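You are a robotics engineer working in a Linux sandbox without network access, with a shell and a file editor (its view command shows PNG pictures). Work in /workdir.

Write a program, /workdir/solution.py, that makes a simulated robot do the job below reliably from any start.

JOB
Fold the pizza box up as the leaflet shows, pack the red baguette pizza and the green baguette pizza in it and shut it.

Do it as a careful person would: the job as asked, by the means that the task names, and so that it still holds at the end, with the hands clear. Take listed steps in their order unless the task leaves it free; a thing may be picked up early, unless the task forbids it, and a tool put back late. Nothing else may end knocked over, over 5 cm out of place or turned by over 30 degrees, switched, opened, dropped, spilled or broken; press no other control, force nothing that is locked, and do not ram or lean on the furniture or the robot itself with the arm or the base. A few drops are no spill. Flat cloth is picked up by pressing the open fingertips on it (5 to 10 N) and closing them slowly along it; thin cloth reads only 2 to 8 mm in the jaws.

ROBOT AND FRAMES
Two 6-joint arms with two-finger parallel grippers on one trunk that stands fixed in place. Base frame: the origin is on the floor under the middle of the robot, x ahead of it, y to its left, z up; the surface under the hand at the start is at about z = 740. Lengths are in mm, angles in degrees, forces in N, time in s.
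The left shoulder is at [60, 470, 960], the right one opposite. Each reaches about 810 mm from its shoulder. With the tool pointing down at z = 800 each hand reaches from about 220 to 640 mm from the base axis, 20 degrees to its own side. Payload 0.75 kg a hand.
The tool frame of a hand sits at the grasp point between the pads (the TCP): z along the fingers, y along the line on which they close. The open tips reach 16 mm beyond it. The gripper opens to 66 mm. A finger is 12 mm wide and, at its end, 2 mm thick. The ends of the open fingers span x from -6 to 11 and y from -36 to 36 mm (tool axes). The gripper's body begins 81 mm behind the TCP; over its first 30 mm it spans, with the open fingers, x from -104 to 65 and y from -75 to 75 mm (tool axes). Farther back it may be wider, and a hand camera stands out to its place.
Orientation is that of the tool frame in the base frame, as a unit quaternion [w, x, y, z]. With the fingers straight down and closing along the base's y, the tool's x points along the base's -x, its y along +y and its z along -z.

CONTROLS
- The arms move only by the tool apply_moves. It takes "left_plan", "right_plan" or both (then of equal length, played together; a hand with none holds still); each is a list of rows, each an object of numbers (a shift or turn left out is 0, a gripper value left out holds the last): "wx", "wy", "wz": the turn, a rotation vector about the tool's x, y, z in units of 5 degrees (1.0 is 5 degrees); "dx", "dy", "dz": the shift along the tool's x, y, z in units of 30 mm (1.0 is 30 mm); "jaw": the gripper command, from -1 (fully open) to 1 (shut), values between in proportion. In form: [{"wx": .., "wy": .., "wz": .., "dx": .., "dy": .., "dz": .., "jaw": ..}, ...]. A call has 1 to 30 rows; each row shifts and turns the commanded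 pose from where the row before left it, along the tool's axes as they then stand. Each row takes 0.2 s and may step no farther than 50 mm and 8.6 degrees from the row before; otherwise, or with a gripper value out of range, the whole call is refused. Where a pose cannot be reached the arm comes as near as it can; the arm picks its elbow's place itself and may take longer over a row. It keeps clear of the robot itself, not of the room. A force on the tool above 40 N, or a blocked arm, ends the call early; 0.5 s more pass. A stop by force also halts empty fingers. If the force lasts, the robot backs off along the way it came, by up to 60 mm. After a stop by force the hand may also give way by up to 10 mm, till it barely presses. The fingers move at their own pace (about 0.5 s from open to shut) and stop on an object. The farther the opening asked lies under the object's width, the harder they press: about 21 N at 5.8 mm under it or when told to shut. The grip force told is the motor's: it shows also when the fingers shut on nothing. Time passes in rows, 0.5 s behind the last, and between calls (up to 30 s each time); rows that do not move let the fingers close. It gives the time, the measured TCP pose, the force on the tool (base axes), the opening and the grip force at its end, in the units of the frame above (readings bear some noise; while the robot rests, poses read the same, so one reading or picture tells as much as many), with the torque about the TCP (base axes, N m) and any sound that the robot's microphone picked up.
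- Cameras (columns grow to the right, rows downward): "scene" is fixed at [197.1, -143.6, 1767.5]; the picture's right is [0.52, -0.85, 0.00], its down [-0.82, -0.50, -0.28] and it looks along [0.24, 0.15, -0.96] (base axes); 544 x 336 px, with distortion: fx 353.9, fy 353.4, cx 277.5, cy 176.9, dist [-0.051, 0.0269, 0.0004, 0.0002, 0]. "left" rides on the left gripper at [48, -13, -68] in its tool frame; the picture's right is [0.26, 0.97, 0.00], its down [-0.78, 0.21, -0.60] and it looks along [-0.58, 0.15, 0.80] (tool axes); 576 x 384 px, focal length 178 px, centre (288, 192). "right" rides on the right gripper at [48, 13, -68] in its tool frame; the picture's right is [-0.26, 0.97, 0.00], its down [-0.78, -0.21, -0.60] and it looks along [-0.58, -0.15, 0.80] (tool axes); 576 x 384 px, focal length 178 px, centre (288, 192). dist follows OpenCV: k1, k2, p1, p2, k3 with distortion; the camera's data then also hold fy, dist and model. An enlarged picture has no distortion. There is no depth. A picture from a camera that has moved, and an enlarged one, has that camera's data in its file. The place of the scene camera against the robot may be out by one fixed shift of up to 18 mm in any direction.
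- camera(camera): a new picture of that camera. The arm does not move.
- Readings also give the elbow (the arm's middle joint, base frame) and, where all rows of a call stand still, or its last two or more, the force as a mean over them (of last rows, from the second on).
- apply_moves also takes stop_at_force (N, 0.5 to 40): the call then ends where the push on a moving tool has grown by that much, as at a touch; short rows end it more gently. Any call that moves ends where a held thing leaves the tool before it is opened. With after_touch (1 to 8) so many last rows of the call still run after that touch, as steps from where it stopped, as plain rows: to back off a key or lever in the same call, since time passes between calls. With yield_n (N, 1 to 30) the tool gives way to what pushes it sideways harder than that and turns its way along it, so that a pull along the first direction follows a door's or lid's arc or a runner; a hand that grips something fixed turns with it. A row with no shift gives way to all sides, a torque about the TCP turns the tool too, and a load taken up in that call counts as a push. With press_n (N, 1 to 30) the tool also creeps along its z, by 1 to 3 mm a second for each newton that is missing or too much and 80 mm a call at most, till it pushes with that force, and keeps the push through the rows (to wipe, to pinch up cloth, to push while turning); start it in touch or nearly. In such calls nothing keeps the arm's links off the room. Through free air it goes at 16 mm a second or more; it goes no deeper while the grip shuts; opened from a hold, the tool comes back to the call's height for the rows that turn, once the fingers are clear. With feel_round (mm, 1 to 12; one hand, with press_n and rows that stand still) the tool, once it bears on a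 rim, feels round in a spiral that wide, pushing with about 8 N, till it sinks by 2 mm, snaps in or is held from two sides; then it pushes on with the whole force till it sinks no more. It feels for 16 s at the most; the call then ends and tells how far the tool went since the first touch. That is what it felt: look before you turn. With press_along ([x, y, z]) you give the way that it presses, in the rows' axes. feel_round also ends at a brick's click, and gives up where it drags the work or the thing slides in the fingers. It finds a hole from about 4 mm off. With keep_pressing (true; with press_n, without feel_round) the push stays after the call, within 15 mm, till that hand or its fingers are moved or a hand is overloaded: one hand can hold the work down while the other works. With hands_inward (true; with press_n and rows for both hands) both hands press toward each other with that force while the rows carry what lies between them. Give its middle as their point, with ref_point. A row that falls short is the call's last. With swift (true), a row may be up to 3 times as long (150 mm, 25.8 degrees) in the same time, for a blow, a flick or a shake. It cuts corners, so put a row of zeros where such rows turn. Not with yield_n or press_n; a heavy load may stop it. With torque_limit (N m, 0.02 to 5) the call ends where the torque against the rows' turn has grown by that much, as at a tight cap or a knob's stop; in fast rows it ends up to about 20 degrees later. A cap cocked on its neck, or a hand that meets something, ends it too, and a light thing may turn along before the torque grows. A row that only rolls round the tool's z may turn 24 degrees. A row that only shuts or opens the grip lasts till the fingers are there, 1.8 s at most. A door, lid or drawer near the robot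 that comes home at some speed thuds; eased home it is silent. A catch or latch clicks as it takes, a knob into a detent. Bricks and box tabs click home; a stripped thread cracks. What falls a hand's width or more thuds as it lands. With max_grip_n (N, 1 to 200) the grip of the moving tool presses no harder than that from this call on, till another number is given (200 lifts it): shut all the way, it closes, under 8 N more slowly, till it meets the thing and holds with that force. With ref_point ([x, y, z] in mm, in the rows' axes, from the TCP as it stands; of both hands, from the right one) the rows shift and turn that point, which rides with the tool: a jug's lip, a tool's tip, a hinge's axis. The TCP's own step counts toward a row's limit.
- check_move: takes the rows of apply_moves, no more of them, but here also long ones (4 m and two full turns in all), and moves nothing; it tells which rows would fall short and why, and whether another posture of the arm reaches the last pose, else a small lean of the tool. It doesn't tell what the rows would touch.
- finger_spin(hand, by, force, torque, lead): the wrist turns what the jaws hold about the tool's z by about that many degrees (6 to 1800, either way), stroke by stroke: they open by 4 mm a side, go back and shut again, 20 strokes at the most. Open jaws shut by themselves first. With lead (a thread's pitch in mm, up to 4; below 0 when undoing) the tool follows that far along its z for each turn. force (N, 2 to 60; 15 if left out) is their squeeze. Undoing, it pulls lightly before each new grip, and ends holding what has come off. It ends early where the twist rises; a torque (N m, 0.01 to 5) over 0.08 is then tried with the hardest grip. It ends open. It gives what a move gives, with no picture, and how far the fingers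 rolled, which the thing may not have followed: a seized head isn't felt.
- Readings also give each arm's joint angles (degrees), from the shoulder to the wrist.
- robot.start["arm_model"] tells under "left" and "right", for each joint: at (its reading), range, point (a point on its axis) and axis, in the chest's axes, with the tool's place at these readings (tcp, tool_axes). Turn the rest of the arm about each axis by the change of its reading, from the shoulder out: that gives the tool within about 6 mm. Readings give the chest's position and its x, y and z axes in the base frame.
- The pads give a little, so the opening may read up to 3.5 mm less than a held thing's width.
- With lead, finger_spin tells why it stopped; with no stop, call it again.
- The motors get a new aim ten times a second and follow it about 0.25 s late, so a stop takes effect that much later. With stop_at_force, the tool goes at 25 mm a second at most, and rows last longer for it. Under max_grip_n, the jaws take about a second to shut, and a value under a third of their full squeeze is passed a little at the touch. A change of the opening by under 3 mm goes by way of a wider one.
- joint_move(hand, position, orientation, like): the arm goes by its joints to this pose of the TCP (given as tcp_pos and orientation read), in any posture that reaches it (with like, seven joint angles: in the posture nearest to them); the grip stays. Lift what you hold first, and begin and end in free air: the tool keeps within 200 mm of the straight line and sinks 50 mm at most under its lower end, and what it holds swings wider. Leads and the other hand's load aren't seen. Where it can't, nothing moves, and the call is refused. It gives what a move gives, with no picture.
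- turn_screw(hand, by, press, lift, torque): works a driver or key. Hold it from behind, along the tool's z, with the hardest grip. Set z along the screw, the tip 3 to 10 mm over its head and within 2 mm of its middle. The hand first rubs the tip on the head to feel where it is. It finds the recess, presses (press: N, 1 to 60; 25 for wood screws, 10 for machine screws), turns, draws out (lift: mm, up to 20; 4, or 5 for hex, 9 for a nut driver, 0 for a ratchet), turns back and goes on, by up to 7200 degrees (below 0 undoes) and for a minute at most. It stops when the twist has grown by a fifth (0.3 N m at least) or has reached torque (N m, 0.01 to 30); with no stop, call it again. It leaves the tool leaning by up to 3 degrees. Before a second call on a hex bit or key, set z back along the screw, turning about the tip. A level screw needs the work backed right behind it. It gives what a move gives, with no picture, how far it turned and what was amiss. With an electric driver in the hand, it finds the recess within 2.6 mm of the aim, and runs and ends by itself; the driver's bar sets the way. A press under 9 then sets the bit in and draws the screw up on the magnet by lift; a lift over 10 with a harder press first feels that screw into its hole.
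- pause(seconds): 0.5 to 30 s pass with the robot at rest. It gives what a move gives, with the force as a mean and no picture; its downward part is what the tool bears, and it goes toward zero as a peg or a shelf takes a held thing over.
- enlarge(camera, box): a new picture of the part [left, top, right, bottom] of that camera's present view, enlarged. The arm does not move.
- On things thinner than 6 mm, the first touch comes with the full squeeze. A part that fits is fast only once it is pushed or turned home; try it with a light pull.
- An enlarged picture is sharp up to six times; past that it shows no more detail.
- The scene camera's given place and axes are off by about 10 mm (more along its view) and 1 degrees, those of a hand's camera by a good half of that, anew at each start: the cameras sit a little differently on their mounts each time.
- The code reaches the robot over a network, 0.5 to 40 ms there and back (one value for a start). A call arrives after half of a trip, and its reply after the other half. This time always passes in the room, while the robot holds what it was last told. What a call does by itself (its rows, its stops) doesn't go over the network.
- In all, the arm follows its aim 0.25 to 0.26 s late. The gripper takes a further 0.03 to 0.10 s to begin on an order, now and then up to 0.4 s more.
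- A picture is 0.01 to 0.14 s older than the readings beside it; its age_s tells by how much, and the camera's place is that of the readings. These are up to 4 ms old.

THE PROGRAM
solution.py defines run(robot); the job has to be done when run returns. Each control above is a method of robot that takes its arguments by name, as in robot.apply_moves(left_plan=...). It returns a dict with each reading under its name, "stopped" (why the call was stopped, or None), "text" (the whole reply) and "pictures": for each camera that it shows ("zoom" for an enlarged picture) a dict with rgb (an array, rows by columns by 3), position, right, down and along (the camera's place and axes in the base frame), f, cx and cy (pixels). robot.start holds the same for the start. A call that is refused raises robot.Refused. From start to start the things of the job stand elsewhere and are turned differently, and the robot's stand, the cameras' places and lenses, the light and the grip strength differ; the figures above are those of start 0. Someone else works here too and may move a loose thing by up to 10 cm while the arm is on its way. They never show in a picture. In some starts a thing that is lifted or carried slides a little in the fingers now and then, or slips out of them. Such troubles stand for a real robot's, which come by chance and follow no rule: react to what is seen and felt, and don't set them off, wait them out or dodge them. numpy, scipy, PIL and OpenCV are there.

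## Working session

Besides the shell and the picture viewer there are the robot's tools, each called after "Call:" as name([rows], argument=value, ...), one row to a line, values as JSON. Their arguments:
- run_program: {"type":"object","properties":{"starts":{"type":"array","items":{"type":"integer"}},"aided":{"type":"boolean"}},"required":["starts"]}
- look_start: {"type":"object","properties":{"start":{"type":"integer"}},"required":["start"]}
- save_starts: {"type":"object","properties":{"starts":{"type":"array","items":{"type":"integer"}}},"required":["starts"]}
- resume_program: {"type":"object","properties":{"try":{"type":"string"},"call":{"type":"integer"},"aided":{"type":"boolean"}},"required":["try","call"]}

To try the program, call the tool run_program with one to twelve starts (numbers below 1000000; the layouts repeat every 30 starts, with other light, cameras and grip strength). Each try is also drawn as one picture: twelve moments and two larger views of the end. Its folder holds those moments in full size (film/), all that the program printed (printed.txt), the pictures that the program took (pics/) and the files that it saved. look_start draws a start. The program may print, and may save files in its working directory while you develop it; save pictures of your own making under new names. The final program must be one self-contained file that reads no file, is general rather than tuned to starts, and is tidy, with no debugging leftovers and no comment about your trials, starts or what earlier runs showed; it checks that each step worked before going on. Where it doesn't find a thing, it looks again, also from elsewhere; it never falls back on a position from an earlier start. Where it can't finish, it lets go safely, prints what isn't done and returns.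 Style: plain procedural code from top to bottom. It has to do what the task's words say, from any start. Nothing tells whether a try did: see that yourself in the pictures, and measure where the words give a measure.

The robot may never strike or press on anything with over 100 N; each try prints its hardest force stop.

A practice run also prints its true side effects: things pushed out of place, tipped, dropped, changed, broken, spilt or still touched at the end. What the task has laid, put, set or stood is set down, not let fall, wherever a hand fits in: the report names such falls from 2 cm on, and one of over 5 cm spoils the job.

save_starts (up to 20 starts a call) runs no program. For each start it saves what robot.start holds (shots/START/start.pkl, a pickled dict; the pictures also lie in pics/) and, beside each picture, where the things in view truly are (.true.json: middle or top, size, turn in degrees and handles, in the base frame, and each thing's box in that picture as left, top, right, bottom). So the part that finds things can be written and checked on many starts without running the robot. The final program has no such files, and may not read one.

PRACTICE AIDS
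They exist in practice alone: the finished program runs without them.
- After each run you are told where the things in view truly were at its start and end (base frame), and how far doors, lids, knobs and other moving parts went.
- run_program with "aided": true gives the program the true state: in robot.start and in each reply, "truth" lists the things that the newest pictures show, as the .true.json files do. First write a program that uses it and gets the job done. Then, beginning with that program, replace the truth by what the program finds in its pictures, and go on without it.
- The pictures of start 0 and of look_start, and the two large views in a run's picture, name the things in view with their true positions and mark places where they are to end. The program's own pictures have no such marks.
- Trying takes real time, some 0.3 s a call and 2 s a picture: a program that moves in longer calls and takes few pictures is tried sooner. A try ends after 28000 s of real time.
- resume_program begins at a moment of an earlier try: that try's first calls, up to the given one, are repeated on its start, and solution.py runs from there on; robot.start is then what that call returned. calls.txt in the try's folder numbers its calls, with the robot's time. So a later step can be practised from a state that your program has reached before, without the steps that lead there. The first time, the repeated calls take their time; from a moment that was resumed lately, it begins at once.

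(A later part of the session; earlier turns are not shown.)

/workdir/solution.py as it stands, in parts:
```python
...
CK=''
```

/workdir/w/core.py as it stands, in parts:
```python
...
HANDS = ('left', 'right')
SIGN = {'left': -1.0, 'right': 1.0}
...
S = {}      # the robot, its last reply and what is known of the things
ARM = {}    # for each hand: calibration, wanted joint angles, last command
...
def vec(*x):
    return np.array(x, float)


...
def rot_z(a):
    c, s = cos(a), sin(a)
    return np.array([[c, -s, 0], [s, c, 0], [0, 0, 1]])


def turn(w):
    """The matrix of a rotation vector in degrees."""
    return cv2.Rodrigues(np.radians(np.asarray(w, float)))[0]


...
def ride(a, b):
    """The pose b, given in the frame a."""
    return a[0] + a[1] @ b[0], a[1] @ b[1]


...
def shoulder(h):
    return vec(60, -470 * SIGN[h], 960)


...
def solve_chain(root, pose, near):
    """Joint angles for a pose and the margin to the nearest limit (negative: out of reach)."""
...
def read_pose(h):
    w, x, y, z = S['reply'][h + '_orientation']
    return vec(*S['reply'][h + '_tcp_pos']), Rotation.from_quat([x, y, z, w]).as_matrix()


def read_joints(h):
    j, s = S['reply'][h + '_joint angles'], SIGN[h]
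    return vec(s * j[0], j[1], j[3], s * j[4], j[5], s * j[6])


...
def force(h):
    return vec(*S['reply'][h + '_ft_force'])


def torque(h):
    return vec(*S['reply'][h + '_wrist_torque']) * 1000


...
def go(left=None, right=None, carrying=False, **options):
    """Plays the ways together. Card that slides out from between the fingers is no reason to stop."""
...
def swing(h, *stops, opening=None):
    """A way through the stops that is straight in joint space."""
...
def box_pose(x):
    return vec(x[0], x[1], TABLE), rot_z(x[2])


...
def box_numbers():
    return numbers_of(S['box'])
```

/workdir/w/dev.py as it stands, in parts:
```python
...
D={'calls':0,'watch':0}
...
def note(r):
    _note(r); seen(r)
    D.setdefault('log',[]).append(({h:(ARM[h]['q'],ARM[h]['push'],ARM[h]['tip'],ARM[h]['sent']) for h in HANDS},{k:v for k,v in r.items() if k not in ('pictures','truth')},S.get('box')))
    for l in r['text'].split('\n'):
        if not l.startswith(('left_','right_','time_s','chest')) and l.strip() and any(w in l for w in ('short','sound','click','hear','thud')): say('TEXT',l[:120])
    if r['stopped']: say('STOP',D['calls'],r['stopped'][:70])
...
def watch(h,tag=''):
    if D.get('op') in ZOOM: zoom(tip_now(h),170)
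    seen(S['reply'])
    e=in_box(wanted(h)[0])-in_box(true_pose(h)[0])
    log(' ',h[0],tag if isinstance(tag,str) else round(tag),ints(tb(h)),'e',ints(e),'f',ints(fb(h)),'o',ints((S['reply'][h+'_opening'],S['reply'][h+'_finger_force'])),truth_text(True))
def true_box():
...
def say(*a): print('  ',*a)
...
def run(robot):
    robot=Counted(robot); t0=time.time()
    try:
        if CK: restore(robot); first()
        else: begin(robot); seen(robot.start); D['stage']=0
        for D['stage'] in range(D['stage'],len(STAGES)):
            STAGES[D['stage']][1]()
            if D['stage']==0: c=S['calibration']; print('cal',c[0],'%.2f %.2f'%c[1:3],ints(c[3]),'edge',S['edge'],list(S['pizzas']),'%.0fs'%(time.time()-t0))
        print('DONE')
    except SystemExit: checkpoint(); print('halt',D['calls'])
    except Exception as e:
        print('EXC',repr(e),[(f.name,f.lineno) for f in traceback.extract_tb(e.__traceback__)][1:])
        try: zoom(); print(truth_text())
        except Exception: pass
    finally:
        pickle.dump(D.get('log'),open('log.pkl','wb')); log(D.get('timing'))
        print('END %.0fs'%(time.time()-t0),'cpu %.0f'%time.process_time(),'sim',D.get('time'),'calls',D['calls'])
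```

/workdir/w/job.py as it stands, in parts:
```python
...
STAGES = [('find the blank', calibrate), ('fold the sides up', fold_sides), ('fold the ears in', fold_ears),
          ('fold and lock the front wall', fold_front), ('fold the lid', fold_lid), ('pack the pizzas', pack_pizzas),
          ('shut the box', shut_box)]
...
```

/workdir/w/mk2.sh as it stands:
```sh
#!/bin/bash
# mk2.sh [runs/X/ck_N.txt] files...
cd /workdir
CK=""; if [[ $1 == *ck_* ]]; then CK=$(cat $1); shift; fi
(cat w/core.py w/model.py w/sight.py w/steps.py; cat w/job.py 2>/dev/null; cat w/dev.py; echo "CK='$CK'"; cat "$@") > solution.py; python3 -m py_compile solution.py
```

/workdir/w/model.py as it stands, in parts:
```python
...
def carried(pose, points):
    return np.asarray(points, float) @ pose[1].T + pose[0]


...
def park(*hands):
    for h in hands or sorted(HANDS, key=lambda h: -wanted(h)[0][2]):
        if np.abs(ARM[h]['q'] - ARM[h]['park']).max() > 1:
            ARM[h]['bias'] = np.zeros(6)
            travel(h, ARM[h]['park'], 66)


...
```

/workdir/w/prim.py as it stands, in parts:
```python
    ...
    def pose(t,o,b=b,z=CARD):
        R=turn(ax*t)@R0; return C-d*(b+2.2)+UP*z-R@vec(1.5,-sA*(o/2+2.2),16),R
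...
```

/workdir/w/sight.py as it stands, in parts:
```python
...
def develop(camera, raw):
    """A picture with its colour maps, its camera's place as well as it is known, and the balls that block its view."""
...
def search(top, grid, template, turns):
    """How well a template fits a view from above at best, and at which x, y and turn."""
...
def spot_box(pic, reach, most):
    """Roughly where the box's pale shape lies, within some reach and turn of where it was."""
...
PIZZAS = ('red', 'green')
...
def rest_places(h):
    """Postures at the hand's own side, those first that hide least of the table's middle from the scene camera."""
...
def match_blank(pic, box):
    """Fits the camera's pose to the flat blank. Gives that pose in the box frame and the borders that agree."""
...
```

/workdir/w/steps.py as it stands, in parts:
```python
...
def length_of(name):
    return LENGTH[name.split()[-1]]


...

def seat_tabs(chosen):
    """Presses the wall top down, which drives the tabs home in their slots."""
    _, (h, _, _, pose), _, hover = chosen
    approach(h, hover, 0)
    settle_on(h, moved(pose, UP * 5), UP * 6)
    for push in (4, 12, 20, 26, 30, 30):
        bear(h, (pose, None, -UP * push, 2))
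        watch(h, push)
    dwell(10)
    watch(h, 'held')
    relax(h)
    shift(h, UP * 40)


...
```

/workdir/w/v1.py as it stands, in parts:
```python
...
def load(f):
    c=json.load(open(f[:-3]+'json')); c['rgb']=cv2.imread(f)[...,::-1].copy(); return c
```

Call:
run_program(starts=[22,2,7,0], aided=true)

```text
start 22: the program crashed; ended at 1 s after 1 calls; force stops 0; side effects: none; picture: runs/084_start22/film.png
truly, at the start (base frame, mm): pizza box middle [382.0, 96.0, 741.0], turned 2.0 degrees; red baguette pizza middle [612.0, -184.0, 761.0], turned -52.0 degrees; pizza box inside top [382.0, 98.0, 743.0], turned 2.0 degrees; green baguette pizza middle [573.0, -129.0, 761.0], turned -57.0 degrees; pizza box left back ear middle [260.0, 215.0, 741.0], turned to 0.0 degrees (shut 90.0, open 0.0); pizza box left side middle [264.0, 92.0, 741.0], turned to -0.0 degrees (shut 90.0, open 0.0); pizza box back wall middle [378.0, 219.0, 741.0], turned to -0.0 degrees (shut 90.0, open 0.0); pizza box left lid wing middle [267.0, 337.0, 741.0], turned to 0.0 degrees (shut 90.0, open 0.0); pizza box lid middle [375.0, 337.0, 741.0], turned to 0.0 degrees (shut 90.0, open 0.0); pizza box right back ear middle [496.0, 222.0, 741.0], turned to 0.0 degrees (shut 90.0, open 0.0); pizza box right side middle [500.0, 99.0, 741.0], turned to 0.0 degrees (shut 90.0, open 0.0); pizza box left front ear middle [267.0, -30.0, 741.0], turned to -0.0 degrees (shut 90.0, open 0.0); pizza box front wall middle [385.0, -27.0, 741.0], turned to -0.0 degrees (shut 90.0, open 0.0); pizza box wall top middle [386.0, -57.0, 741.0], turned to -0.0 degrees (shut 90.0, open 0.0); pizza box right lid wing middle [483.0, 344.0, 741.0], turned to 0.0 degrees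 (shut 90.0, open 0.0); pizza box inner wall middle [387.0, -87.0, 741.0], turned to -0.0 degrees (shut 90.0, open 0.0)
truly, at the end (base frame, mm): pizza box middle [382.0, 96.0, 741.0], turned 2.0 degrees; red baguette pizza middle [612.0, -184.0, 761.0], turned -52.0 degrees; pizza box inside top [382.0, 98.0, 743.0], turned 2.0 degrees; green baguette pizza middle [573.0, -129.0, 761.0], turned -57.0 degrees; pizza box left back ear middle [260.0, 215.0, 741.0], turned to 0.0 degrees (shut 90.0, open 0.0); pizza box left side middle [264.0, 92.0, 741.0], turned to -0.0 degrees (shut 90.0, open 0.0); pizza box back wall middle [378.0, 219.0, 741.0], turned to -0.0 degrees (shut 90.0, open 0.0); pizza box left lid wing middle [267.0, 337.0, 741.0], turned to 0.0 degrees (shut 90.0, open 0.0); pizza box lid middle [375.0, 337.0, 741.0], turned to 0.0 degrees (shut 90.0, open 0.0); pizza box right back ear middle [496.0, 222.0, 741.0], turned to 0.0 degrees (shut 90.0, open 0.0); pizza box right side middle [500.0, 99.0, 741.0], turned to 0.0 degrees (shut 90.0, open 0.0); pizza box left front ear middle [267.0, -30.0, 741.0], turned to -0.0 degrees (shut 90.0, open 0.0); pizza box front wall middle [385.0, -27.0, 741.0], turned to -0.0 degrees (shut 90.0, open 0.0); pizza box wall top middle [386.0, -57.0, 741.0], turned to -0.0 degrees (shut 90.0, open 0.0); pizza box right lid wing middle [483.0, 344.0, 741.0], turned to 0.0 degrees (shut 90.0, open 0.0); pizza box inner wall middle [387.0, -87.0, 741.0], turned to -0.0 degrees (shut 90.0, open 0.0)
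truly, parts that move: pizza box left back ear turns from 90 (shut) to 0 (open) degrees: 0 at the start, 0 to 0 on the way, 0 at the end; pizza box left side turns from 90 (shut) to 0 (open) degrees: -0 at the start, -0 to -0 on the way, -0 at the end; pizza box back wall turns from 90 (shut) to 0 (open) degrees: -0 at the start, -0 to -0 on the way, -0 at the end; pizza box left lid wing turns from 90 (shut) to 0 (open) degrees: 0 at the start, 0 to 0 on the way, 0 at the end; pizza box lid turns from 90 (shut) to 0 (open) degrees: 0 at the start, 0 to 0 on the way, 0 at the end; pizza box right back ear turns from 90 (shut) to 0 (open) degrees: 0 at the start, 0 to 0 on the way, 0 at the end; pizza box right side turns from 90 (shut) to 0 (open) degrees: 0 at the start, 0 to 0 on the way, 0 at the end; pizza box left front ear turns from 90 (shut) to 0 (open) degrees: -0 at the start, -0 to -0 on the way, -0 at the end
as f: print(*a,file=f)
                                   ~~~~~^^^^^^^^^^^
  File "solution.py", line 1984, in print
    def print(*a,**k): _print(*a,**k); log(*a)
                                       ~~~^^^^
  File "solution.py", line 1982, in log
    with open('log.txt','a') as f: print(*a,file=f)
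                                   ~~~~~^^^^^^^^^^^
  File "solution.py", line 1984, in print
    def print(*a,**k): _print(*a,**k); log(*a)
                                       ~~~^^^^
  File "solution.py", line 1982, in log
    with open('log.txt','a') as f: print(*a,file=f)
                                   ~~~~~^^^^^^^^^^^
  File "solution.py", line 1984, in print
    def print(*a,**k): _print(*a,**k); log(*a)
                                       ~~~^^^^
  File "solution.py", line 1982, in log
    with open('log.txt','a') as f: print(*a,file=f)
                                   ~~~~~^^^^^^^^^^^
  File "solution.py", line 1984, in print
    def print(*a,**k): _print(*a,**k); log(*a)
                                       ~~~^^^^
  File "solution.py", line 1982, in log
    with open('log.txt','a') as f: print(*a,file=f)
                                   ~~~~~^^^^^^^^^^^
  File "solution.py", line 1984, in print
    def print(*a,**k): _print(*a,**k); log(*a)
                                       ~~~^^^^
  File "solution.py", line 1982, in log
    with open('log.txt','a') as f: print(*a,file=f)
                                   ~~~~~^^^^^^^^^^^
  File "solution.py", line 1984, in print
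    def print(*a,**k): _print(*a,**k); log(*a)
                                       ~~~^^^^
  File "solution.py", line 1982, in log
    with open('log.txt','a') as f: print(*a,file=f)
                                   ~~~~~^^^^^^^^^^^
  File "solution.py", line 1984, in print
    def print(*a,**k): _print(*a,**k); log(*a)
                                       ~~~^^^^
  File "solution.py", line 1982, in log
    with open('log.txt','a') as f: print(*a,file=f)
                                   ~~~~~^^^^^^^^^^^
  File "solution.py", line 1984, in print
    def print(*a,**k): _print(*a,**k); log(*a)
                                       ~~~^^^^
  File "solution.py", line 1982, in log
    with open('log.txt','a') as f: print(*a,file=f)
                                   ~~~~~^^^^^^^^^^^
  File "solution.py", line 1984, in print
    def print(*a,**k): _print(*a,**k); log(*a)
                                       ~~~^^^^
RecursionError: maximum recursion depth exceeded

start 2: the program crashed; ended at 1 s after 1 calls; force stops 0; side effects: none; picture: runs/084_start2/film.png
truly, at the start (base frame, mm): pizza box middle [354.0, 122.0, 741.0], turned -10.0 degrees; red baguette pizza middle [568.0, -178.0, 761.0], turned -81.0 degrees; pizza box inside top [354.0, 123.0, 743.0], turned -10.0 degrees; green baguette pizza middle [561.0, -110.0, 761.0], turned -86.0 degrees; pizza box inner wall middle [323.0, -58.0, 741.0], turned to -0.0 degrees (shut 90.0, open 0.0); pizza box left side middle [237.0, 142.0, 741.0], turned to 0.0 degrees (shut 90.0, open 0.0); pizza box wall top middle [328.0, -29.0, 741.0], turned to -0.0 degrees (shut 90.0, open 0.0); pizza box front wall middle [333.0, 0.0, 741.0], turned to -0.0 degrees (shut 90.0, open 0.0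); pizza box back wall middle [374.0, 243.0, 741.0], turned to -0.0 degrees (shut 90.0, open 0.0); pizza box right side middle [470.0, 102.0, 741.0], turned to 0.0 degrees (shut 90.0, open 0.0); pizza box left front ear middle [216.0, 21.0, 741.0], turned to -0.0 degrees (shut 90.0, open 0.0); pizza box left back ear middle [258.0, 262.0, 741.0], turned to 0.0 degrees (shut 90.0, open 0.0); pizza box right front ear middle [449.0, -19.0, 741.0], turned to -0.0 degrees (shut 90.0, open 0.0); pizza box right back ear middle [491.0, 222.0, 741.0], turned to 0.0 degrees (shut 90.0, open 0.0); serving board middle [564.0, -144.0, 746.0], turned -84.0 degrees; red napkin middle [336.0, -402.0, 757.0], its own corners [[353.0, -472.0, 741.0], [434.0, -377.0, 764.0], [373.0, -279.0, 741.0], [257.0, -412.0, 741.0]], 34% lying open
truly, at the end (base frame, mm): pizza box middle [354.0, 122.0, 741.0], turned -10.0 degrees; red baguette pizza middle [568.0, -178.0, 761.0], turned -81.0 degrees; pizza box inside top [354.0, 123.0, 743.0], turned -10.0 degrees; green baguette pizza middle [561.0, -110.0, 761.0], turned -86.0 degrees; pizza box inner wall middle [323.0, -58.0, 741.0], turned to -0.0 degrees (shut 90.0, open 0.0); pizza box left side middle [237.0, 142.0, 741.0], turned to 0.0 degrees (shut 90.0, open 0.0); pizza box wall top middle [328.0, -29.0, 741.0], turned to -0.0 degrees (shut 90.0, open 0.0); pizza box front wall middle [333.0, 0.0, 741.0], turned to -0.0 degrees (shut 90.0, open 0.0); pizza box back wall middle [374.0, 243.0, 741.0], turned to -0.0 degrees (shut 90.0, open 0.0); pizza box right side middle [470.0, 102.0, 741.0], turned to 0.0 degrees (shut 90.0, open 0.0); pizza box left front ear middle [216.0, 21.0, 741.0], turned to -0.0 degrees (shut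 90.0, open 0.0); pizza box left back ear middle [258.0, 262.0, 741.0], turned to 0.0 degrees (shut 90.0, open 0.0); pizza box right front ear middle [449.0, -19.0, 741.0], turned to -0.0 degrees (shut 90.0, open 0.0); pizza box right back ear middle [491.0, 222.0, 741.0], turned to 0.0 degrees (shut 90.0, open 0.0); serving board middle [564.0, -144.0, 746.0], turned -84.0 degrees; red napkin middle [336.0, -402.0, 757.0], its own corners [[353.0, -472.0, 741.0], [434.0, -377.0, 764.0], [373.0, -279.0, 741.0], [257.0, -412.0, 741.0]], 34% lying open
truly, parts that move: pizza box inner wall turns from 90 (shut) to 0 (open) degrees: -0 at the start, -0 to -0 on the way, -0 at the end; pizza box left side turns from 90 (shut) to 0 (open) degrees: 0 at the start, 0 to 0 on the way, 0 at the end; pizza box wall top turns from 90 (shut) to 0 (open) degrees: -0 at the start, -0 to -0 on the way, -0 at the end; pizza box front wall turns from 90 (shut) to 0 (open) degrees: -0 at the start, -0 to -0 on the way, -0 at the end; pizza box back wall turns from 90 (shut) to 0 (open) degrees: -0 at the start, -0 to -0 on the way, -0 at the end; pizza box right side turns from 90 (shut) to 0 (open) degrees: 0 at the start, 0 to 0 on the way, 0 at the end; pizza box left front ear turns from 90 (shut) to 0 (open) degrees: -0 at the start, -0 to -0 on the way, -0 at the end; pizza box left back ear turns from 90 (shut) to 0 (open) degrees: 0 at the start, 0 to 0 on the way, 0 at the end
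as f: print(*a,file=f)
                                   ~~~~~^^^^^^^^^^^
  File "solution.py", line 1984, in print
    def print(*a,**k): _print(*a,**k); log(*a)
                                       ~~~^^^^
  File "solution.py", line 1982, in log
    with open('log.txt','a') as f: print(*a,file=f)
                                   ~~~~~^^^^^^^^^^^
  File "solution.py", line 1984, in print
    def print(*a,**k): _print(*a,**k); log(*a)
                                       ~~~^^^^
  File "solution.py", line 1982, in log
    with open('log.txt','a') as f: print(*a,file=f)
                                   ~~~~~^^^^^^^^^^^
  File "solution.py", line 1984, in print
    def print(*a,**k): _print(*a,**k); log(*a)
                                       ~~~^^^^
  File "solution.py", line 1982, in log
    with open('log.txt','a') as f: print(*a,file=f)
                                   ~~~~~^^^^^^^^^^^
  File "solution.py", line 1984, in print
    def print(*a,**k): _print(*a,**k); log(*a)
                                       ~~~^^^^
  File "solution.py", line 1982, in log
    with open('log.txt','a') as f: print(*a,file=f)
                                   ~~~~~^^^^^^^^^^^
  File "solution.py", line 1984, in print
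    def print(*a,**k): _print(*a,**k); log(*a)
                                       ~~~^^^^
  File "solution.py", line 1982, in log
    with open('log.txt','a') as f: print(*a,file=f)
                                   ~~~~~^^^^^^^^^^^
  File "solution.py", line 1984, in print
    def print(*a,**k): _print(*a,**k); log(*a)
                                       ~~~^^^^
  File "solution.py", line 1982, in log
    with open('log.txt','a') as f: print(*a,file=f)
                                   ~~~~~^^^^^^^^^^^
  File "solution.py", line 1984, in print
    def print(*a,**k): _print(*a,**k); log(*a)
                                       ~~~^^^^
  File "solution.py", line 1982, in log
    with open('log.txt','a') as f: print(*a,file=f)
                                   ~~~~~^^^^^^^^^^^
  File "solution.py", line 1984, in print
    def print(*a,**k): _print(*a,**k); log(*a)
                                       ~~~^^^^
  File "solution.py", line 1982, in log
    with open('log.txt','a') as f: print(*a,file=f)
                                   ~~~~~^^^^^^^^^^^
  File "solution.py", line 1984, in print
    def print(*a,**k): _print(*a,**k); log(*a)
                                       ~~~^^^^
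RecursionError: maximum recursion depth exceeded

start 7: the program crashed; ended at 1 s after 1 calls; force stops 0; side effects: none; picture: runs/084_start7/film.png
truly, at the start (base frame, mm): pizza box middle [454.0, 203.0, 741.0], turned 0.0 degrees; red baguette pizza middle [377.0, -86.0, 761.0], turned 63.0 degrees; pizza box inside top [454.0, 205.0, 743.0], turned 0.0 degrees; green baguette pizza middle [342.0, -145.0, 761.0], turned 58.0 degrees; serving board middle [359.0, -115.0, 746.0], turned 60.0 degrees; pizza box inner wall middle [455.0, 20.0, 741.0], turned to -0.0 degrees (shut 90.0, open 0.0); pizza box left front ear middle [337.0, 80.0, 741.0], turned to -0.0 degrees (shut 90.0, open 0.0); pizza box wall top middle [455.0, 50.0, 741.0], turned to -0.0 degrees (shut 90.0, open 0.0); pizza box left side middle [336.0, 202.0, 741.0], turned to 0.0 degrees (shut 90.0, open 0.0); pizza box front wall middle [455.0, 80.0, 741.0], turned to -0.0 degrees (shut 90.0, open 0.0); red napkin middle [336.0, -352.0, 757.0], its own corners [[353.0, -422.0, 741.0], [434.0, -327.0, 764.0], [373.0, -229.0, 741.0], [257.0, -362.0, 741.0]], 34% lying open; pizza box left back ear middle [336.0, 325.0, 741.0], turned to 0.0 degrees (shut 90.0, open 0.0); pizza box back wall middle [454.0, 326.0, 741.0], turned to -0.0 degrees (shut 90.0, open 0.0); pizza box right front ear middle [573.0, 81.0, 741.0], turned to -0.0 degrees (shut 90.0, open 0.0); yellow dish cloth middle [564.0, -353.0, 754.0], its own corners [[664.0, -354.0, 751.0], [613.0, -315.0, 741.0], [461.0, -327.0, 741.0], [583.0, -467.0, 742.0]], 37% lying open; pizza box right side middle [572.0, 203.0, 741.0], turned to 0.0 degrees (shut 90.0, open 0.0)
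truly, at the end (base frame, mm): pizza box middle [454.0, 203.0, 741.0], turned 0.0 degrees; red baguette pizza middle [377.0, -86.0, 761.0], turned 63.0 degrees; pizza box inside top [454.0, 205.0, 743.0], turned 0.0 degrees; green baguette pizza middle [342.0, -145.0, 761.0], turned 58.0 degrees; serving board middle [359.0, -115.0, 746.0], turned 60.0 degrees; pizza box inner wall middle [455.0, 20.0, 741.0], turned to -0.0 degrees (shut 90.0, open 0.0); pizza box left front ear middle [337.0, 80.0, 741.0], turned to -0.0 degrees (shut 90.0, open 0.0); pizza box wall top middle [455.0, 50.0, 741.0], turned to -0.0 degrees (shut 90.0, open 0.0); pizza box left side middle [336.0, 202.0, 741.0], turned to 0.0 degrees (shut 90.0, open 0.0); pizza box front wall middle [455.0, 80.0, 741.0], turned to -0.0 degrees (shut 90.0, open 0.0); red napkin middle [336.0, -352.0, 757.0], its own corners [[353.0, -422.0, 741.0], [434.0, -327.0, 764.0], [373.0, -229.0, 741.0], [257.0, -362.0, 741.0]], 34% lying open; pizza box left back ear middle [336.0, 325.0, 741.0], turned to 0.0 degrees (shut 90.0, open 0.0); pizza box back wall middle [454.0, 326.0, 741.0], turned to -0.0 degrees (shut 90.0, open 0.0); pizza box right front ear middle [573.0, 81.0, 741.0], turned to -0.0 degrees (shut 90.0, open 0.0); yellow dish cloth middle [564.0, -353.0, 754.0], its own corners [[664.0, -354.0, 751.0], [613.0, -315.0, 741.0], [461.0, -327.0, 741.0], [583.0, -467.0, 742.0]], 37% lying open; pizza box left lid wing middle [346.0, 447.0, 741.0], turned to 0.0 degrees (shut 90.0, open 0.0)
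truly, parts that move: pizza box inner wall turns from 90 (shut) to 0 (open) degrees: -0 at the start, -0 to -0 on the way, -0 at the end; pizza box left front ear turns from 90 (shut) to 0 (open) degrees: -0 at the start, -0 to -0 on the way, -0 at the end; pizza box wall top turns from 90 (shut) to 0 (open) degrees: -0 at the start, -0 to -0 on the way, -0 at the end; pizza box left side turns from 90 (shut) to 0 (open) degrees: 0 at the start, 0 to 0 on the way, 0 at the end; pizza box front wall turns from 90 (shut) to 0 (open) degrees: -0 at the start, -0 to -0 on the way, -0 at the end; pizza box left back ear turns from 90 (shut) to 0 (open) degrees: 0 at the start, 0 to 0 on the way, 0 at the end; pizza box back wall turns from 90 (shut) to 0 (open) degrees: -0 at the start, -0 to -0 on the way, -0 at the end; pizza box right front ear turns from 90 (shut) to 0 (open) degrees: -0 at the start, -0 to -0 on the way, -0 at the end
as f: print(*a,file=f)
                                   ~~~~~^^^^^^^^^^^
  File "solution.py", line 1984, in print
    def print(*a,**k): _print(*a,**k); log(*a)
                                       ~~~^^^^
  File "solution.py", line 1982, in log
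    with open('log.txt','a') as f: print(*a,file=f)
                                   ~~~~~^^^^^^^^^^^
  File "solution.py", line 1984, in print
    def print(*a,**k): _print(*a,**k); log(*a)
                                       ~~~^^^^
  File "solution.py", line 1982, in log
    with open('log.txt','a') as f: print(*a,file=f)
                                   ~~~~~^^^^^^^^^^^
  File "solution.py", line 1984, in print
    def print(*a,**k): _print(*a,**k); log(*a)
                                       ~~~^^^^
  File "solution.py", line 1982, in log
    with open('log.txt','a') as f: print(*a,file=f)
                                   ~~~~~^^^^^^^^^^^
  File "solution.py", line 1984, in print
    def print(*a,**k): _print(*a,**k); log(*a)
                                       ~~~^^^^
  File "solution.py", line 1982, in log
    with open('log.txt','a') as f: print(*a,file=f)
                                   ~~~~~^^^^^^^^^^^
  File "solution.py", line 1984, in print
    def print(*a,**k): _print(*a,**k); log(*a)
                                       ~~~^^^^
  File "solution.py", line 1982, in log
    with open('log.txt','a') as f: print(*a,file=f)
                                   ~~~~~^^^^^^^^^^^
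  File "solution.py", line 1984, in print
    def print(*a,**k): _print(*a,**k); log(*a)
                                       ~~~^^^^
  File "solution.py", line 1982, in log
    with open('log.txt','a') as f: print(*a,file=f)
                                   ~~~~~^^^^^^^^^^^
  File "solution.py", line 1984, in print
    def print(*a,**k): _print(*a,**k); log(*a)
                                       ~~~^^^^
  File "solution.py", line 1982, in log
    with open('log.txt','a') as f: print(*a,file=f)
                                   ~~~~~^^^^^^^^^^^
  File "solution.py", line 1984, in print
    def print(*a,**k): _print(*a,**k); log(*a)
                                       ~~~^^^^
  File "solution.py", line 1982, in log
    with open('log.txt','a') as f: print(*a,file=f)
                                   ~~~~~^^^^^^^^^^^
  File "solution.py", line 1984, in print
    def print(*a,**k): _print(*a,**k); log(*a)
                                       ~~~^^^^
RecursionError: maximum recursion depth exceeded

start 0: the program crashed; ended at 1 s after 1 calls; force stops 0; side effects: none; picture: runs/084_start0/film.png
truly, at the start (base frame, mm): pizza box middle [417.0, 54.0, 741.0], turned 12.0 degrees; red baguette pizza middle [440.0, -222.0, 761.0], turned 101.0 degrees; pizza box inside top [417.0, 55.0, 743.0], turned 12.0 degrees; green baguette pizza middle [450.0, -290.0, 761.0], turned 96.0 degrees; red napkin middle [386.0, -502.0, 757.0], its own corners [[403.0, -572.0, 741.0], [484.0, -477.0, 764.0], [423.0, -379.0, 741.0], [307.0, -512.0, 741.0]], 34% lying open; pizza box left side middle [302.0, 29.0, 741.0], turned to 0.0 degrees (shut 90.0, open 0.0); pizza box left back ear middle [277.0, 149.0, 741.0], turned to 0.0 degrees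 (shut 90.0, open 0.0); serving board middle [445.0, -256.0, 746.0], turned 98.0 degrees; pizza box back wall middle [392.0, 174.0, 741.0], turned to -0.0 degrees (shut 90.0, open 0.0); yellow dish cloth middle [614.0, -503.0, 754.0], its own corners [[714.0, -504.0, 751.0], [663.0, -465.0, 741.0], [511.0, -477.0, 741.0], [633.0, -617.0, 742.0]], 37% lying open; pizza box left front ear middle [327.0, -91.0, 741.0], turned to -0.0 degrees (shut 90.0, open 0.0); pizza box front wall middle [443.0, -67.0, 741.0], turned to -0.0 degrees (shut 90.0, open 0.0); pizza box right side middle [533.0, 78.0, 741.0], turned to 0.0 degrees (shut 90.0, open 0.0); pizza box left lid wing middle [262.0, 271.0, 741.0], turned to 0.0 degrees (shut 90.0, open 0.0); pizza box right back ear middle [508.0, 198.0, 741.0], turned to 0.0 degrees (shut 90.0, open 0.0); pizza box lid middle [368.0, 290.0, 741.0], turned to 0.0 degrees (shut 90.0, open 0.0)
truly, at the end (base frame, mm): pizza box middle [417.0, 54.0, 741.0], turned 12.0 degrees; red baguette pizza middle [440.0, -222.0, 761.0], turned 101.0 degrees; pizza box inside top [417.0, 55.0, 743.0], turned 12.0 degrees; green baguette pizza middle [450.0, -290.0, 761.0], turned 96.0 degrees; red napkin middle [386.0, -502.0, 757.0], its own corners [[403.0, -572.0, 741.0], [484.0, -477.0, 764.0], [423.0, -379.0, 741.0], [307.0, -512.0, 741.0]], 34% lying open; pizza box left side middle [302.0, 29.0, 741.0], turned to 0.0 degrees (shut 90.0, open 0.0); pizza box left back ear middle [277.0, 149.0, 741.0], turned to 0.0 degrees (shut 90.0, open 0.0); serving board middle [445.0, -256.0, 746.0], turned 98.0 degrees; pizza box back wall middle [392.0, 174.0, 741.0], turned to -0.0 degrees (shut 90.0, open 0.0); yellow dish cloth middle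 [614.0, -503.0, 754.0], its own corners [[714.0, -504.0, 751.0], [663.0, -465.0, 741.0], [511.0, -477.0, 741.0], [633.0, -617.0, 742.0]], 37% lying open; pizza box left front ear middle [327.0, -91.0, 741.0], turned to -0.0 degrees (shut 90.0, open 0.0); pizza box front wall middle [443.0, -67.0, 741.0], turned to -0.0 degrees (shut 90.0, open 0.0); pizza box right side middle [533.0, 78.0, 741.0], turned to 0.0 degrees (shut 90.0, open 0.0); pizza box left lid wing middle [262.0, 271.0, 741.0], turned to 0.0 degrees (shut 90.0, open 0.0); pizza box right back ear middle [508.0, 198.0, 741.0], turned to 0.0 degrees (shut 90.0, open 0.0); pizza box lid middle [368.0, 290.0, 741.0], turned to 0.0 degrees (shut 90.0, open 0.0)
truly, parts that move: pizza box left side turns from 90 (shut) to 0 (open) degrees: 0 at the start, 0 to 0 on the way, 0 at the end; pizza box left back ear turns from 90 (shut) to 0 (open) degrees: 0 at the start, 0 to 0 on the way, 0 at the end; pizza box back wall turns from 90 (shut) to 0 (open) degrees: -0 at the start, -0 to -0 on the way, -0 at the end; pizza box left front ear turns from 90 (shut) to 0 (open) degrees: -0 at the start, -0 to -0 on the way, -0 at the end; pizza box front wall turns from 90 (shut) to 0 (open) degrees: -0 at the start, -0 to -0 on the way, -0 at the end; pizza box right side turns from 90 (shut) to 0 (open) degrees: 0 at the start, 0 to 0 on the way, 0 at the end; pizza box left lid wing turns from 90 (shut) to 0 (open) degrees: 0 at the start, 0 to 0 on the way, 0 at the end; pizza box right back ear turns from 90 (shut) to 0 (open) degrees: 0 at the start, 0 to 0 on the way, 0 at the end
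as f: print(*a,file=f)
                                   ~~~~~^^^^^^^^^^^
  File "solution.py", line 1984, in print
    def print(*a,**k): _print(*a,**k); log(*a)
                                       ~~~^^^^
  File "solution.py", line 1982, in log
    with open('log.txt','a') as f: print(*a,file=f)
                                   ~~~~~^^^^^^^^^^^
  File "solution.py", line 1984, in print
    def print(*a,**k): _print(*a,**k); log(*a)
                                       ~~~^^^^
  File "solution.py", line 1982, in log
    with open('log.txt','a') as f: print(*a,file=f)
                                   ~~~~~^^^^^^^^^^^
  File "solution.py", line 1984, in print
    def print(*a,**k): _print(*a,**k); log(*a)
                                       ~~~^^^^
  File "solution.py", line 1982, in log
    with open('log.txt','a') as f: print(*a,file=f)
                                   ~~~~~^^^^^^^^^^^
  File "solution.py", line 1984, in print
    def print(*a,**k): _print(*a,**k); log(*a)
                                       ~~~^^^^
  File "solution.py", line 1982, in log
    with open('log.txt','a') as f: print(*a,file=f)
                                   ~~~~~^^^^^^^^^^^
  File "solution.py", line 1984, in print
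    def print(*a,**k): _print(*a,**k); log(*a)
                                       ~~~^^^^
  File "solution.py", line 1982, in log
    with open('log.txt','a') as f: print(*a,file=f)
                                   ~~~~~^^^^^^^^^^^
  File "solution.py", line 1984, in print
    def print(*a,**k): _print(*a,**k); log(*a)
                                       ~~~^^^^
  File "solution.py", line 1982, in log
    with open('log.txt','a') as f: print(*a,file=f)
                                   ~~~~~^^^^^^^^^^^
  File "solution.py", line 1984, in print
    def print(*a,**k): _print(*a,**k); log(*a)
                                       ~~~^^^^
  File "solution.py", line 1982, in log
    with open('log.txt','a') as f: print(*a,file=f)
                                   ~~~~~^^^^^^^^^^^
  File "solution.py", line 1984, in print
    def print(*a,**k): _print(*a,**k); log(*a)
                                       ~~~^^^^
  File "solution.py", line 1982, in log
    with open('log.txt','a') as f: print(*a,file=f)
                                   ~~~~~^^^^^^^^^^^
  File "solution.py", line 1984, in print
    def print(*a,**k): _print(*a,**k); log(*a)
                                       ~~~^^^^
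RecursionError: maximum recursion depth exceeded
```

```bash
cd /workdir; sed -i "s/as f: print(\*a,file=f)/as f: _print(*a,file=f)/" w/dev.py
cat > w/mock.py <<'E'
# runs the whole job on a kinematic mock: mock.py s ...
import pickle,time,sys,json,os
os.makedirs('/tmp/mock%d'%os.getpid(),exist_ok=True); os.chdir('/tmp/mock%d'%os.getpid())
exec(''.join(open(f'/workdir/w/{f}.py').read() for f in 'core model sight steps job dev'.split())); CK=''
class Mock:
    class Refused(Exception): pass
    def __init__(s,st):
        s.start=st; S['reply']=st; s.pose={h:read_pose(h) for h in HANDS}; s.q={h:read_joints(h) for h in HANDS}; s.o=dict.fromkeys(HANDS,66.)
    def reply(s):
        r=dict(text='click click' if D.get('op')=='seat_tabs' else '',stopped=None,time_s=0)
        for h in HANDS:
            x,y,z,w=Rotation.from_matrix(s.pose[h][1]).as_quat(); q=s.q[h]; g=SIGN[h]
            r.update({h+'_tcp_pos':s.pose[h][0],h+'_orientation':[w,x,y,z],h+'_joint angles':[g*q[0],q[1],0,q[2],g*q[3],q[4],g*q[5]],h+'_opening':s.o[h],h+'_finger_force':0,h+'_ft_force':-ARM.get(h,{}).get('push',np.zeros(3)),h+'_wrist_torque':[0,0,0]})
        return r
    def joint_move(s,hand,position,orientation,like):
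        w,x,y,z=orientation; s.pose[hand]=vec(*position),Rotation.from_quat([x,y,z,w]).as_matrix(); return s.reply()
    def pause(s,seconds): return s.reply()
    def apply_moves(s,**k):
        json.dumps(k)
        for h in HANDS:
            rows=k.get(h+'_plan',[]); assert len(rows)<=30
            for r in rows:
                s.pose[h]=ride(s.pose[h],(vec(r['dx'],r['dy'],r['dz'])*30,turn(vec(r['wx'],r['wy'],r['wz'])*5)))
                s.q[h],m=solve_chain(shoulder(h),s.pose[h],s.q[h])
                if m<-3: say('SHORT',D.get('op'),h,round(m))
                if 'jaw' in r: s.o[h]=max((1-r['jaw'])*33,{'lift':length_of(D['name']) if D.get('op')=='lift' else 0,'pack':42}.get(D.get('op'),2.5) if D.get('op') else 0)
        return s.reply()
def give(h,q,push): return np.zeros(6)
def calibrate():
    for h in HANDS: ARM[h]['park']=rest_places(h)[0]
    t=json.load(open(f'/workdir/shots/{START}/pics/000_scene.true.json')); t=t['things'] if isinstance(t,dict) else t; T={x['name']:x for x in t}
    pic=develop('scene',S['robot'].start['pictures']['scene']); S['box']=spot_box(pic,220,60)
    eye,m=match_blank(pic,S['box']); b=T['pizza box']; S['box']=box_pose((*b['centre'][:2],b['yaw'])); pic['eye']=ride(S['box'],eye)
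    S['packed']={'red':0,'green':0}; _survey(pic); S['packed']={}
    a,b=T['red baguette pizza'],T['green baguette pizza']; b=T.get('serving board',dict(centre=np.add(a['centre'],b['centre'])/2,yaw=a['yaw'])); P=box_pose((*b['centre'][:2],b['yaw']))
    ring=[(x,y,0) for x in np.linspace(-70,70,24) for y in (-95,95)]+[(x,y,0) for x in (-70,70) for y in np.linspace(-95,95,32)]
    S['clutter']=np.r_[S['clutter'][S['clutter'][:,1]>S['box'][0][1]+200],carried(P,ring)[:,:2]]
    for n in PIZZAS: t=T[n+' baguette pizza']; S['pizzas'][n]=(vec(*t['centre'][:2],752),rot_z(t['yaw']))
    go(**{h: swing(h, ARM[h]['park'], opening=66) for h in HANDS}); S['calibration']=0,0,0,box_numbers()
STAGES[0]=('',calibrate); _survey=survey
survey=picture=find_pizza=inspect_pizza=check_unmoved=lambda *a:0
def look(before=None): park()
_a2=attempt
def attempt(plan,step,*d):
    D['name']=d[0] if d else ''; _a2(plan,step,*d); D['op']=None
checkpoint=lambda:0
OUT=[]
def _print(*a,file=None,**k):
    if not file: OUT.append(' '.join(map(str,a)))
for START in map(int,sys.argv[1:]):
    S.clear(); ARM.clear(); D.clear(); D.update(calls=0); OUT[:]=[]; t=time.process_time()
    run(Mock(pickle.load(open(f'/workdir/shots/{START}/start.pkl','rb'))))
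    o=[]
    for l in OUT:
        w=l.split()
        if re.match(r'c\d+ ',l):
            m=re.search(r' ([lr]-?\d+) (\S+) q',l)
            if w[1]=='drag': o.append('>'+(m[2] if m else '?'))
            elif not m or int(m[1][1:])<5: o.append(''.join(w[1:3]) +':'+(m[1] if m else 'X'))
        elif not l.startswith('   z') and (not o or o[-1]!='['+l.strip()+']'): o.append('['+l.strip()+']')
    sys.stdout.write(f"{START} "+' '.join(o)[:900]+' %.0fs\n'%(time.process_time()-t)); sys.stdout.flush()
E
export OMP_NUM_THREADS=1 OPENBLAS_NUM_THREADS=1; (timeout 500 python3 w/mock.py 22 0 > /tmp/f1.txt 2>&1 &  timeout 500 python3 w/mock.py 7 > /tmp/f2.txt 2>&1; wait); cat /tmp/f1.txt /tmp/f2.txt | tail -30
```

```text
22 [EXC KeyError('right') [('begin', 323), ('anchor', 232), ('resend', 224), ('note', 1947)]] [END 0s cpu 1 sim 0 calls 1] 0s
0 [EXC KeyError('right') [('begin', 323), ('anchor', 232), ('resend', 224), ('note', 1947)]] [END 0s cpu 1 sim 0 calls 1] 0s
7 [EXC KeyError('right') [('begin', 323), ('anchor', 232), ('resend', 224), ('note', 1947)]] [END 0s cpu 1 sim 0 calls 1] 0s
```

```bash
cd /workdir; sed -i "s/ARM\[h\]\['sent'\]) for h in HANDS},{k:v/ARM[h]['sent']) for h in ARM if 'sent' in ARM[h]},{k:v/" w/dev.py
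export OMP_NUM_THREADS=1 OPENBLAS_NUM_THREADS=1; (timeout 500 python3 w/mock.py 22 0 > /tmp/f1.txt 2>&1 &  timeout 500 python3 w/mock.py 7 > /tmp/f2.txt 2>&1; wait); cat /tmp/f1.txt /tmp/f2.txt | tail -30
```

```text
22 [cal 0 0.00 0.00 382,96,2 edge 264.0 ['red', 'green'] 2s] >430,100,0 >400,100,0 [TEXT click click] >415,100,0 >385,85,0 packred:r3 lidl4:l4 [DONE] [END 40s cpu 37 sim 0 calls 520] 36s
0 [cal 0 0.00 0.00 417,54,12 edge 258.0 ['red', 'green'] 1s] >400,100,0 [TEXT click click] >415,100,0 >385,85,0 packred:r3 lidl4:l4 [DONE] [END 37s cpu 72 sim 0 calls 523] 35s
7 [cal 0 0.00 0.00 454,203,0 edge 222.0 ['red', 'green'] 2s] >415,190,10 >415,205,-10 earffe:r-6 >415,190,10 >430,190,0 >415,100,-10 [TEXT click click] >385,100,-10 lidl4:l4 [DONE] [END 69s cpu 63 sim 0 calls 548] 63s
```

```bash
cd /workdir; w/mk2.sh w/e0.py; export OMP_NUM_THREADS=1 OPENBLAS_NUM_THREADS=1; mkdir -p /tmp/snap; nohup nice -n 19 python3 w/mock.py 6 9 13 20 21 27 28 16 29 5 4 15 17 18 1 3 8 10 11 12 14 19 23 24 25 26 2 > /tmp/mock_all.txt 2>&1 &
```

```text
(no output)
```

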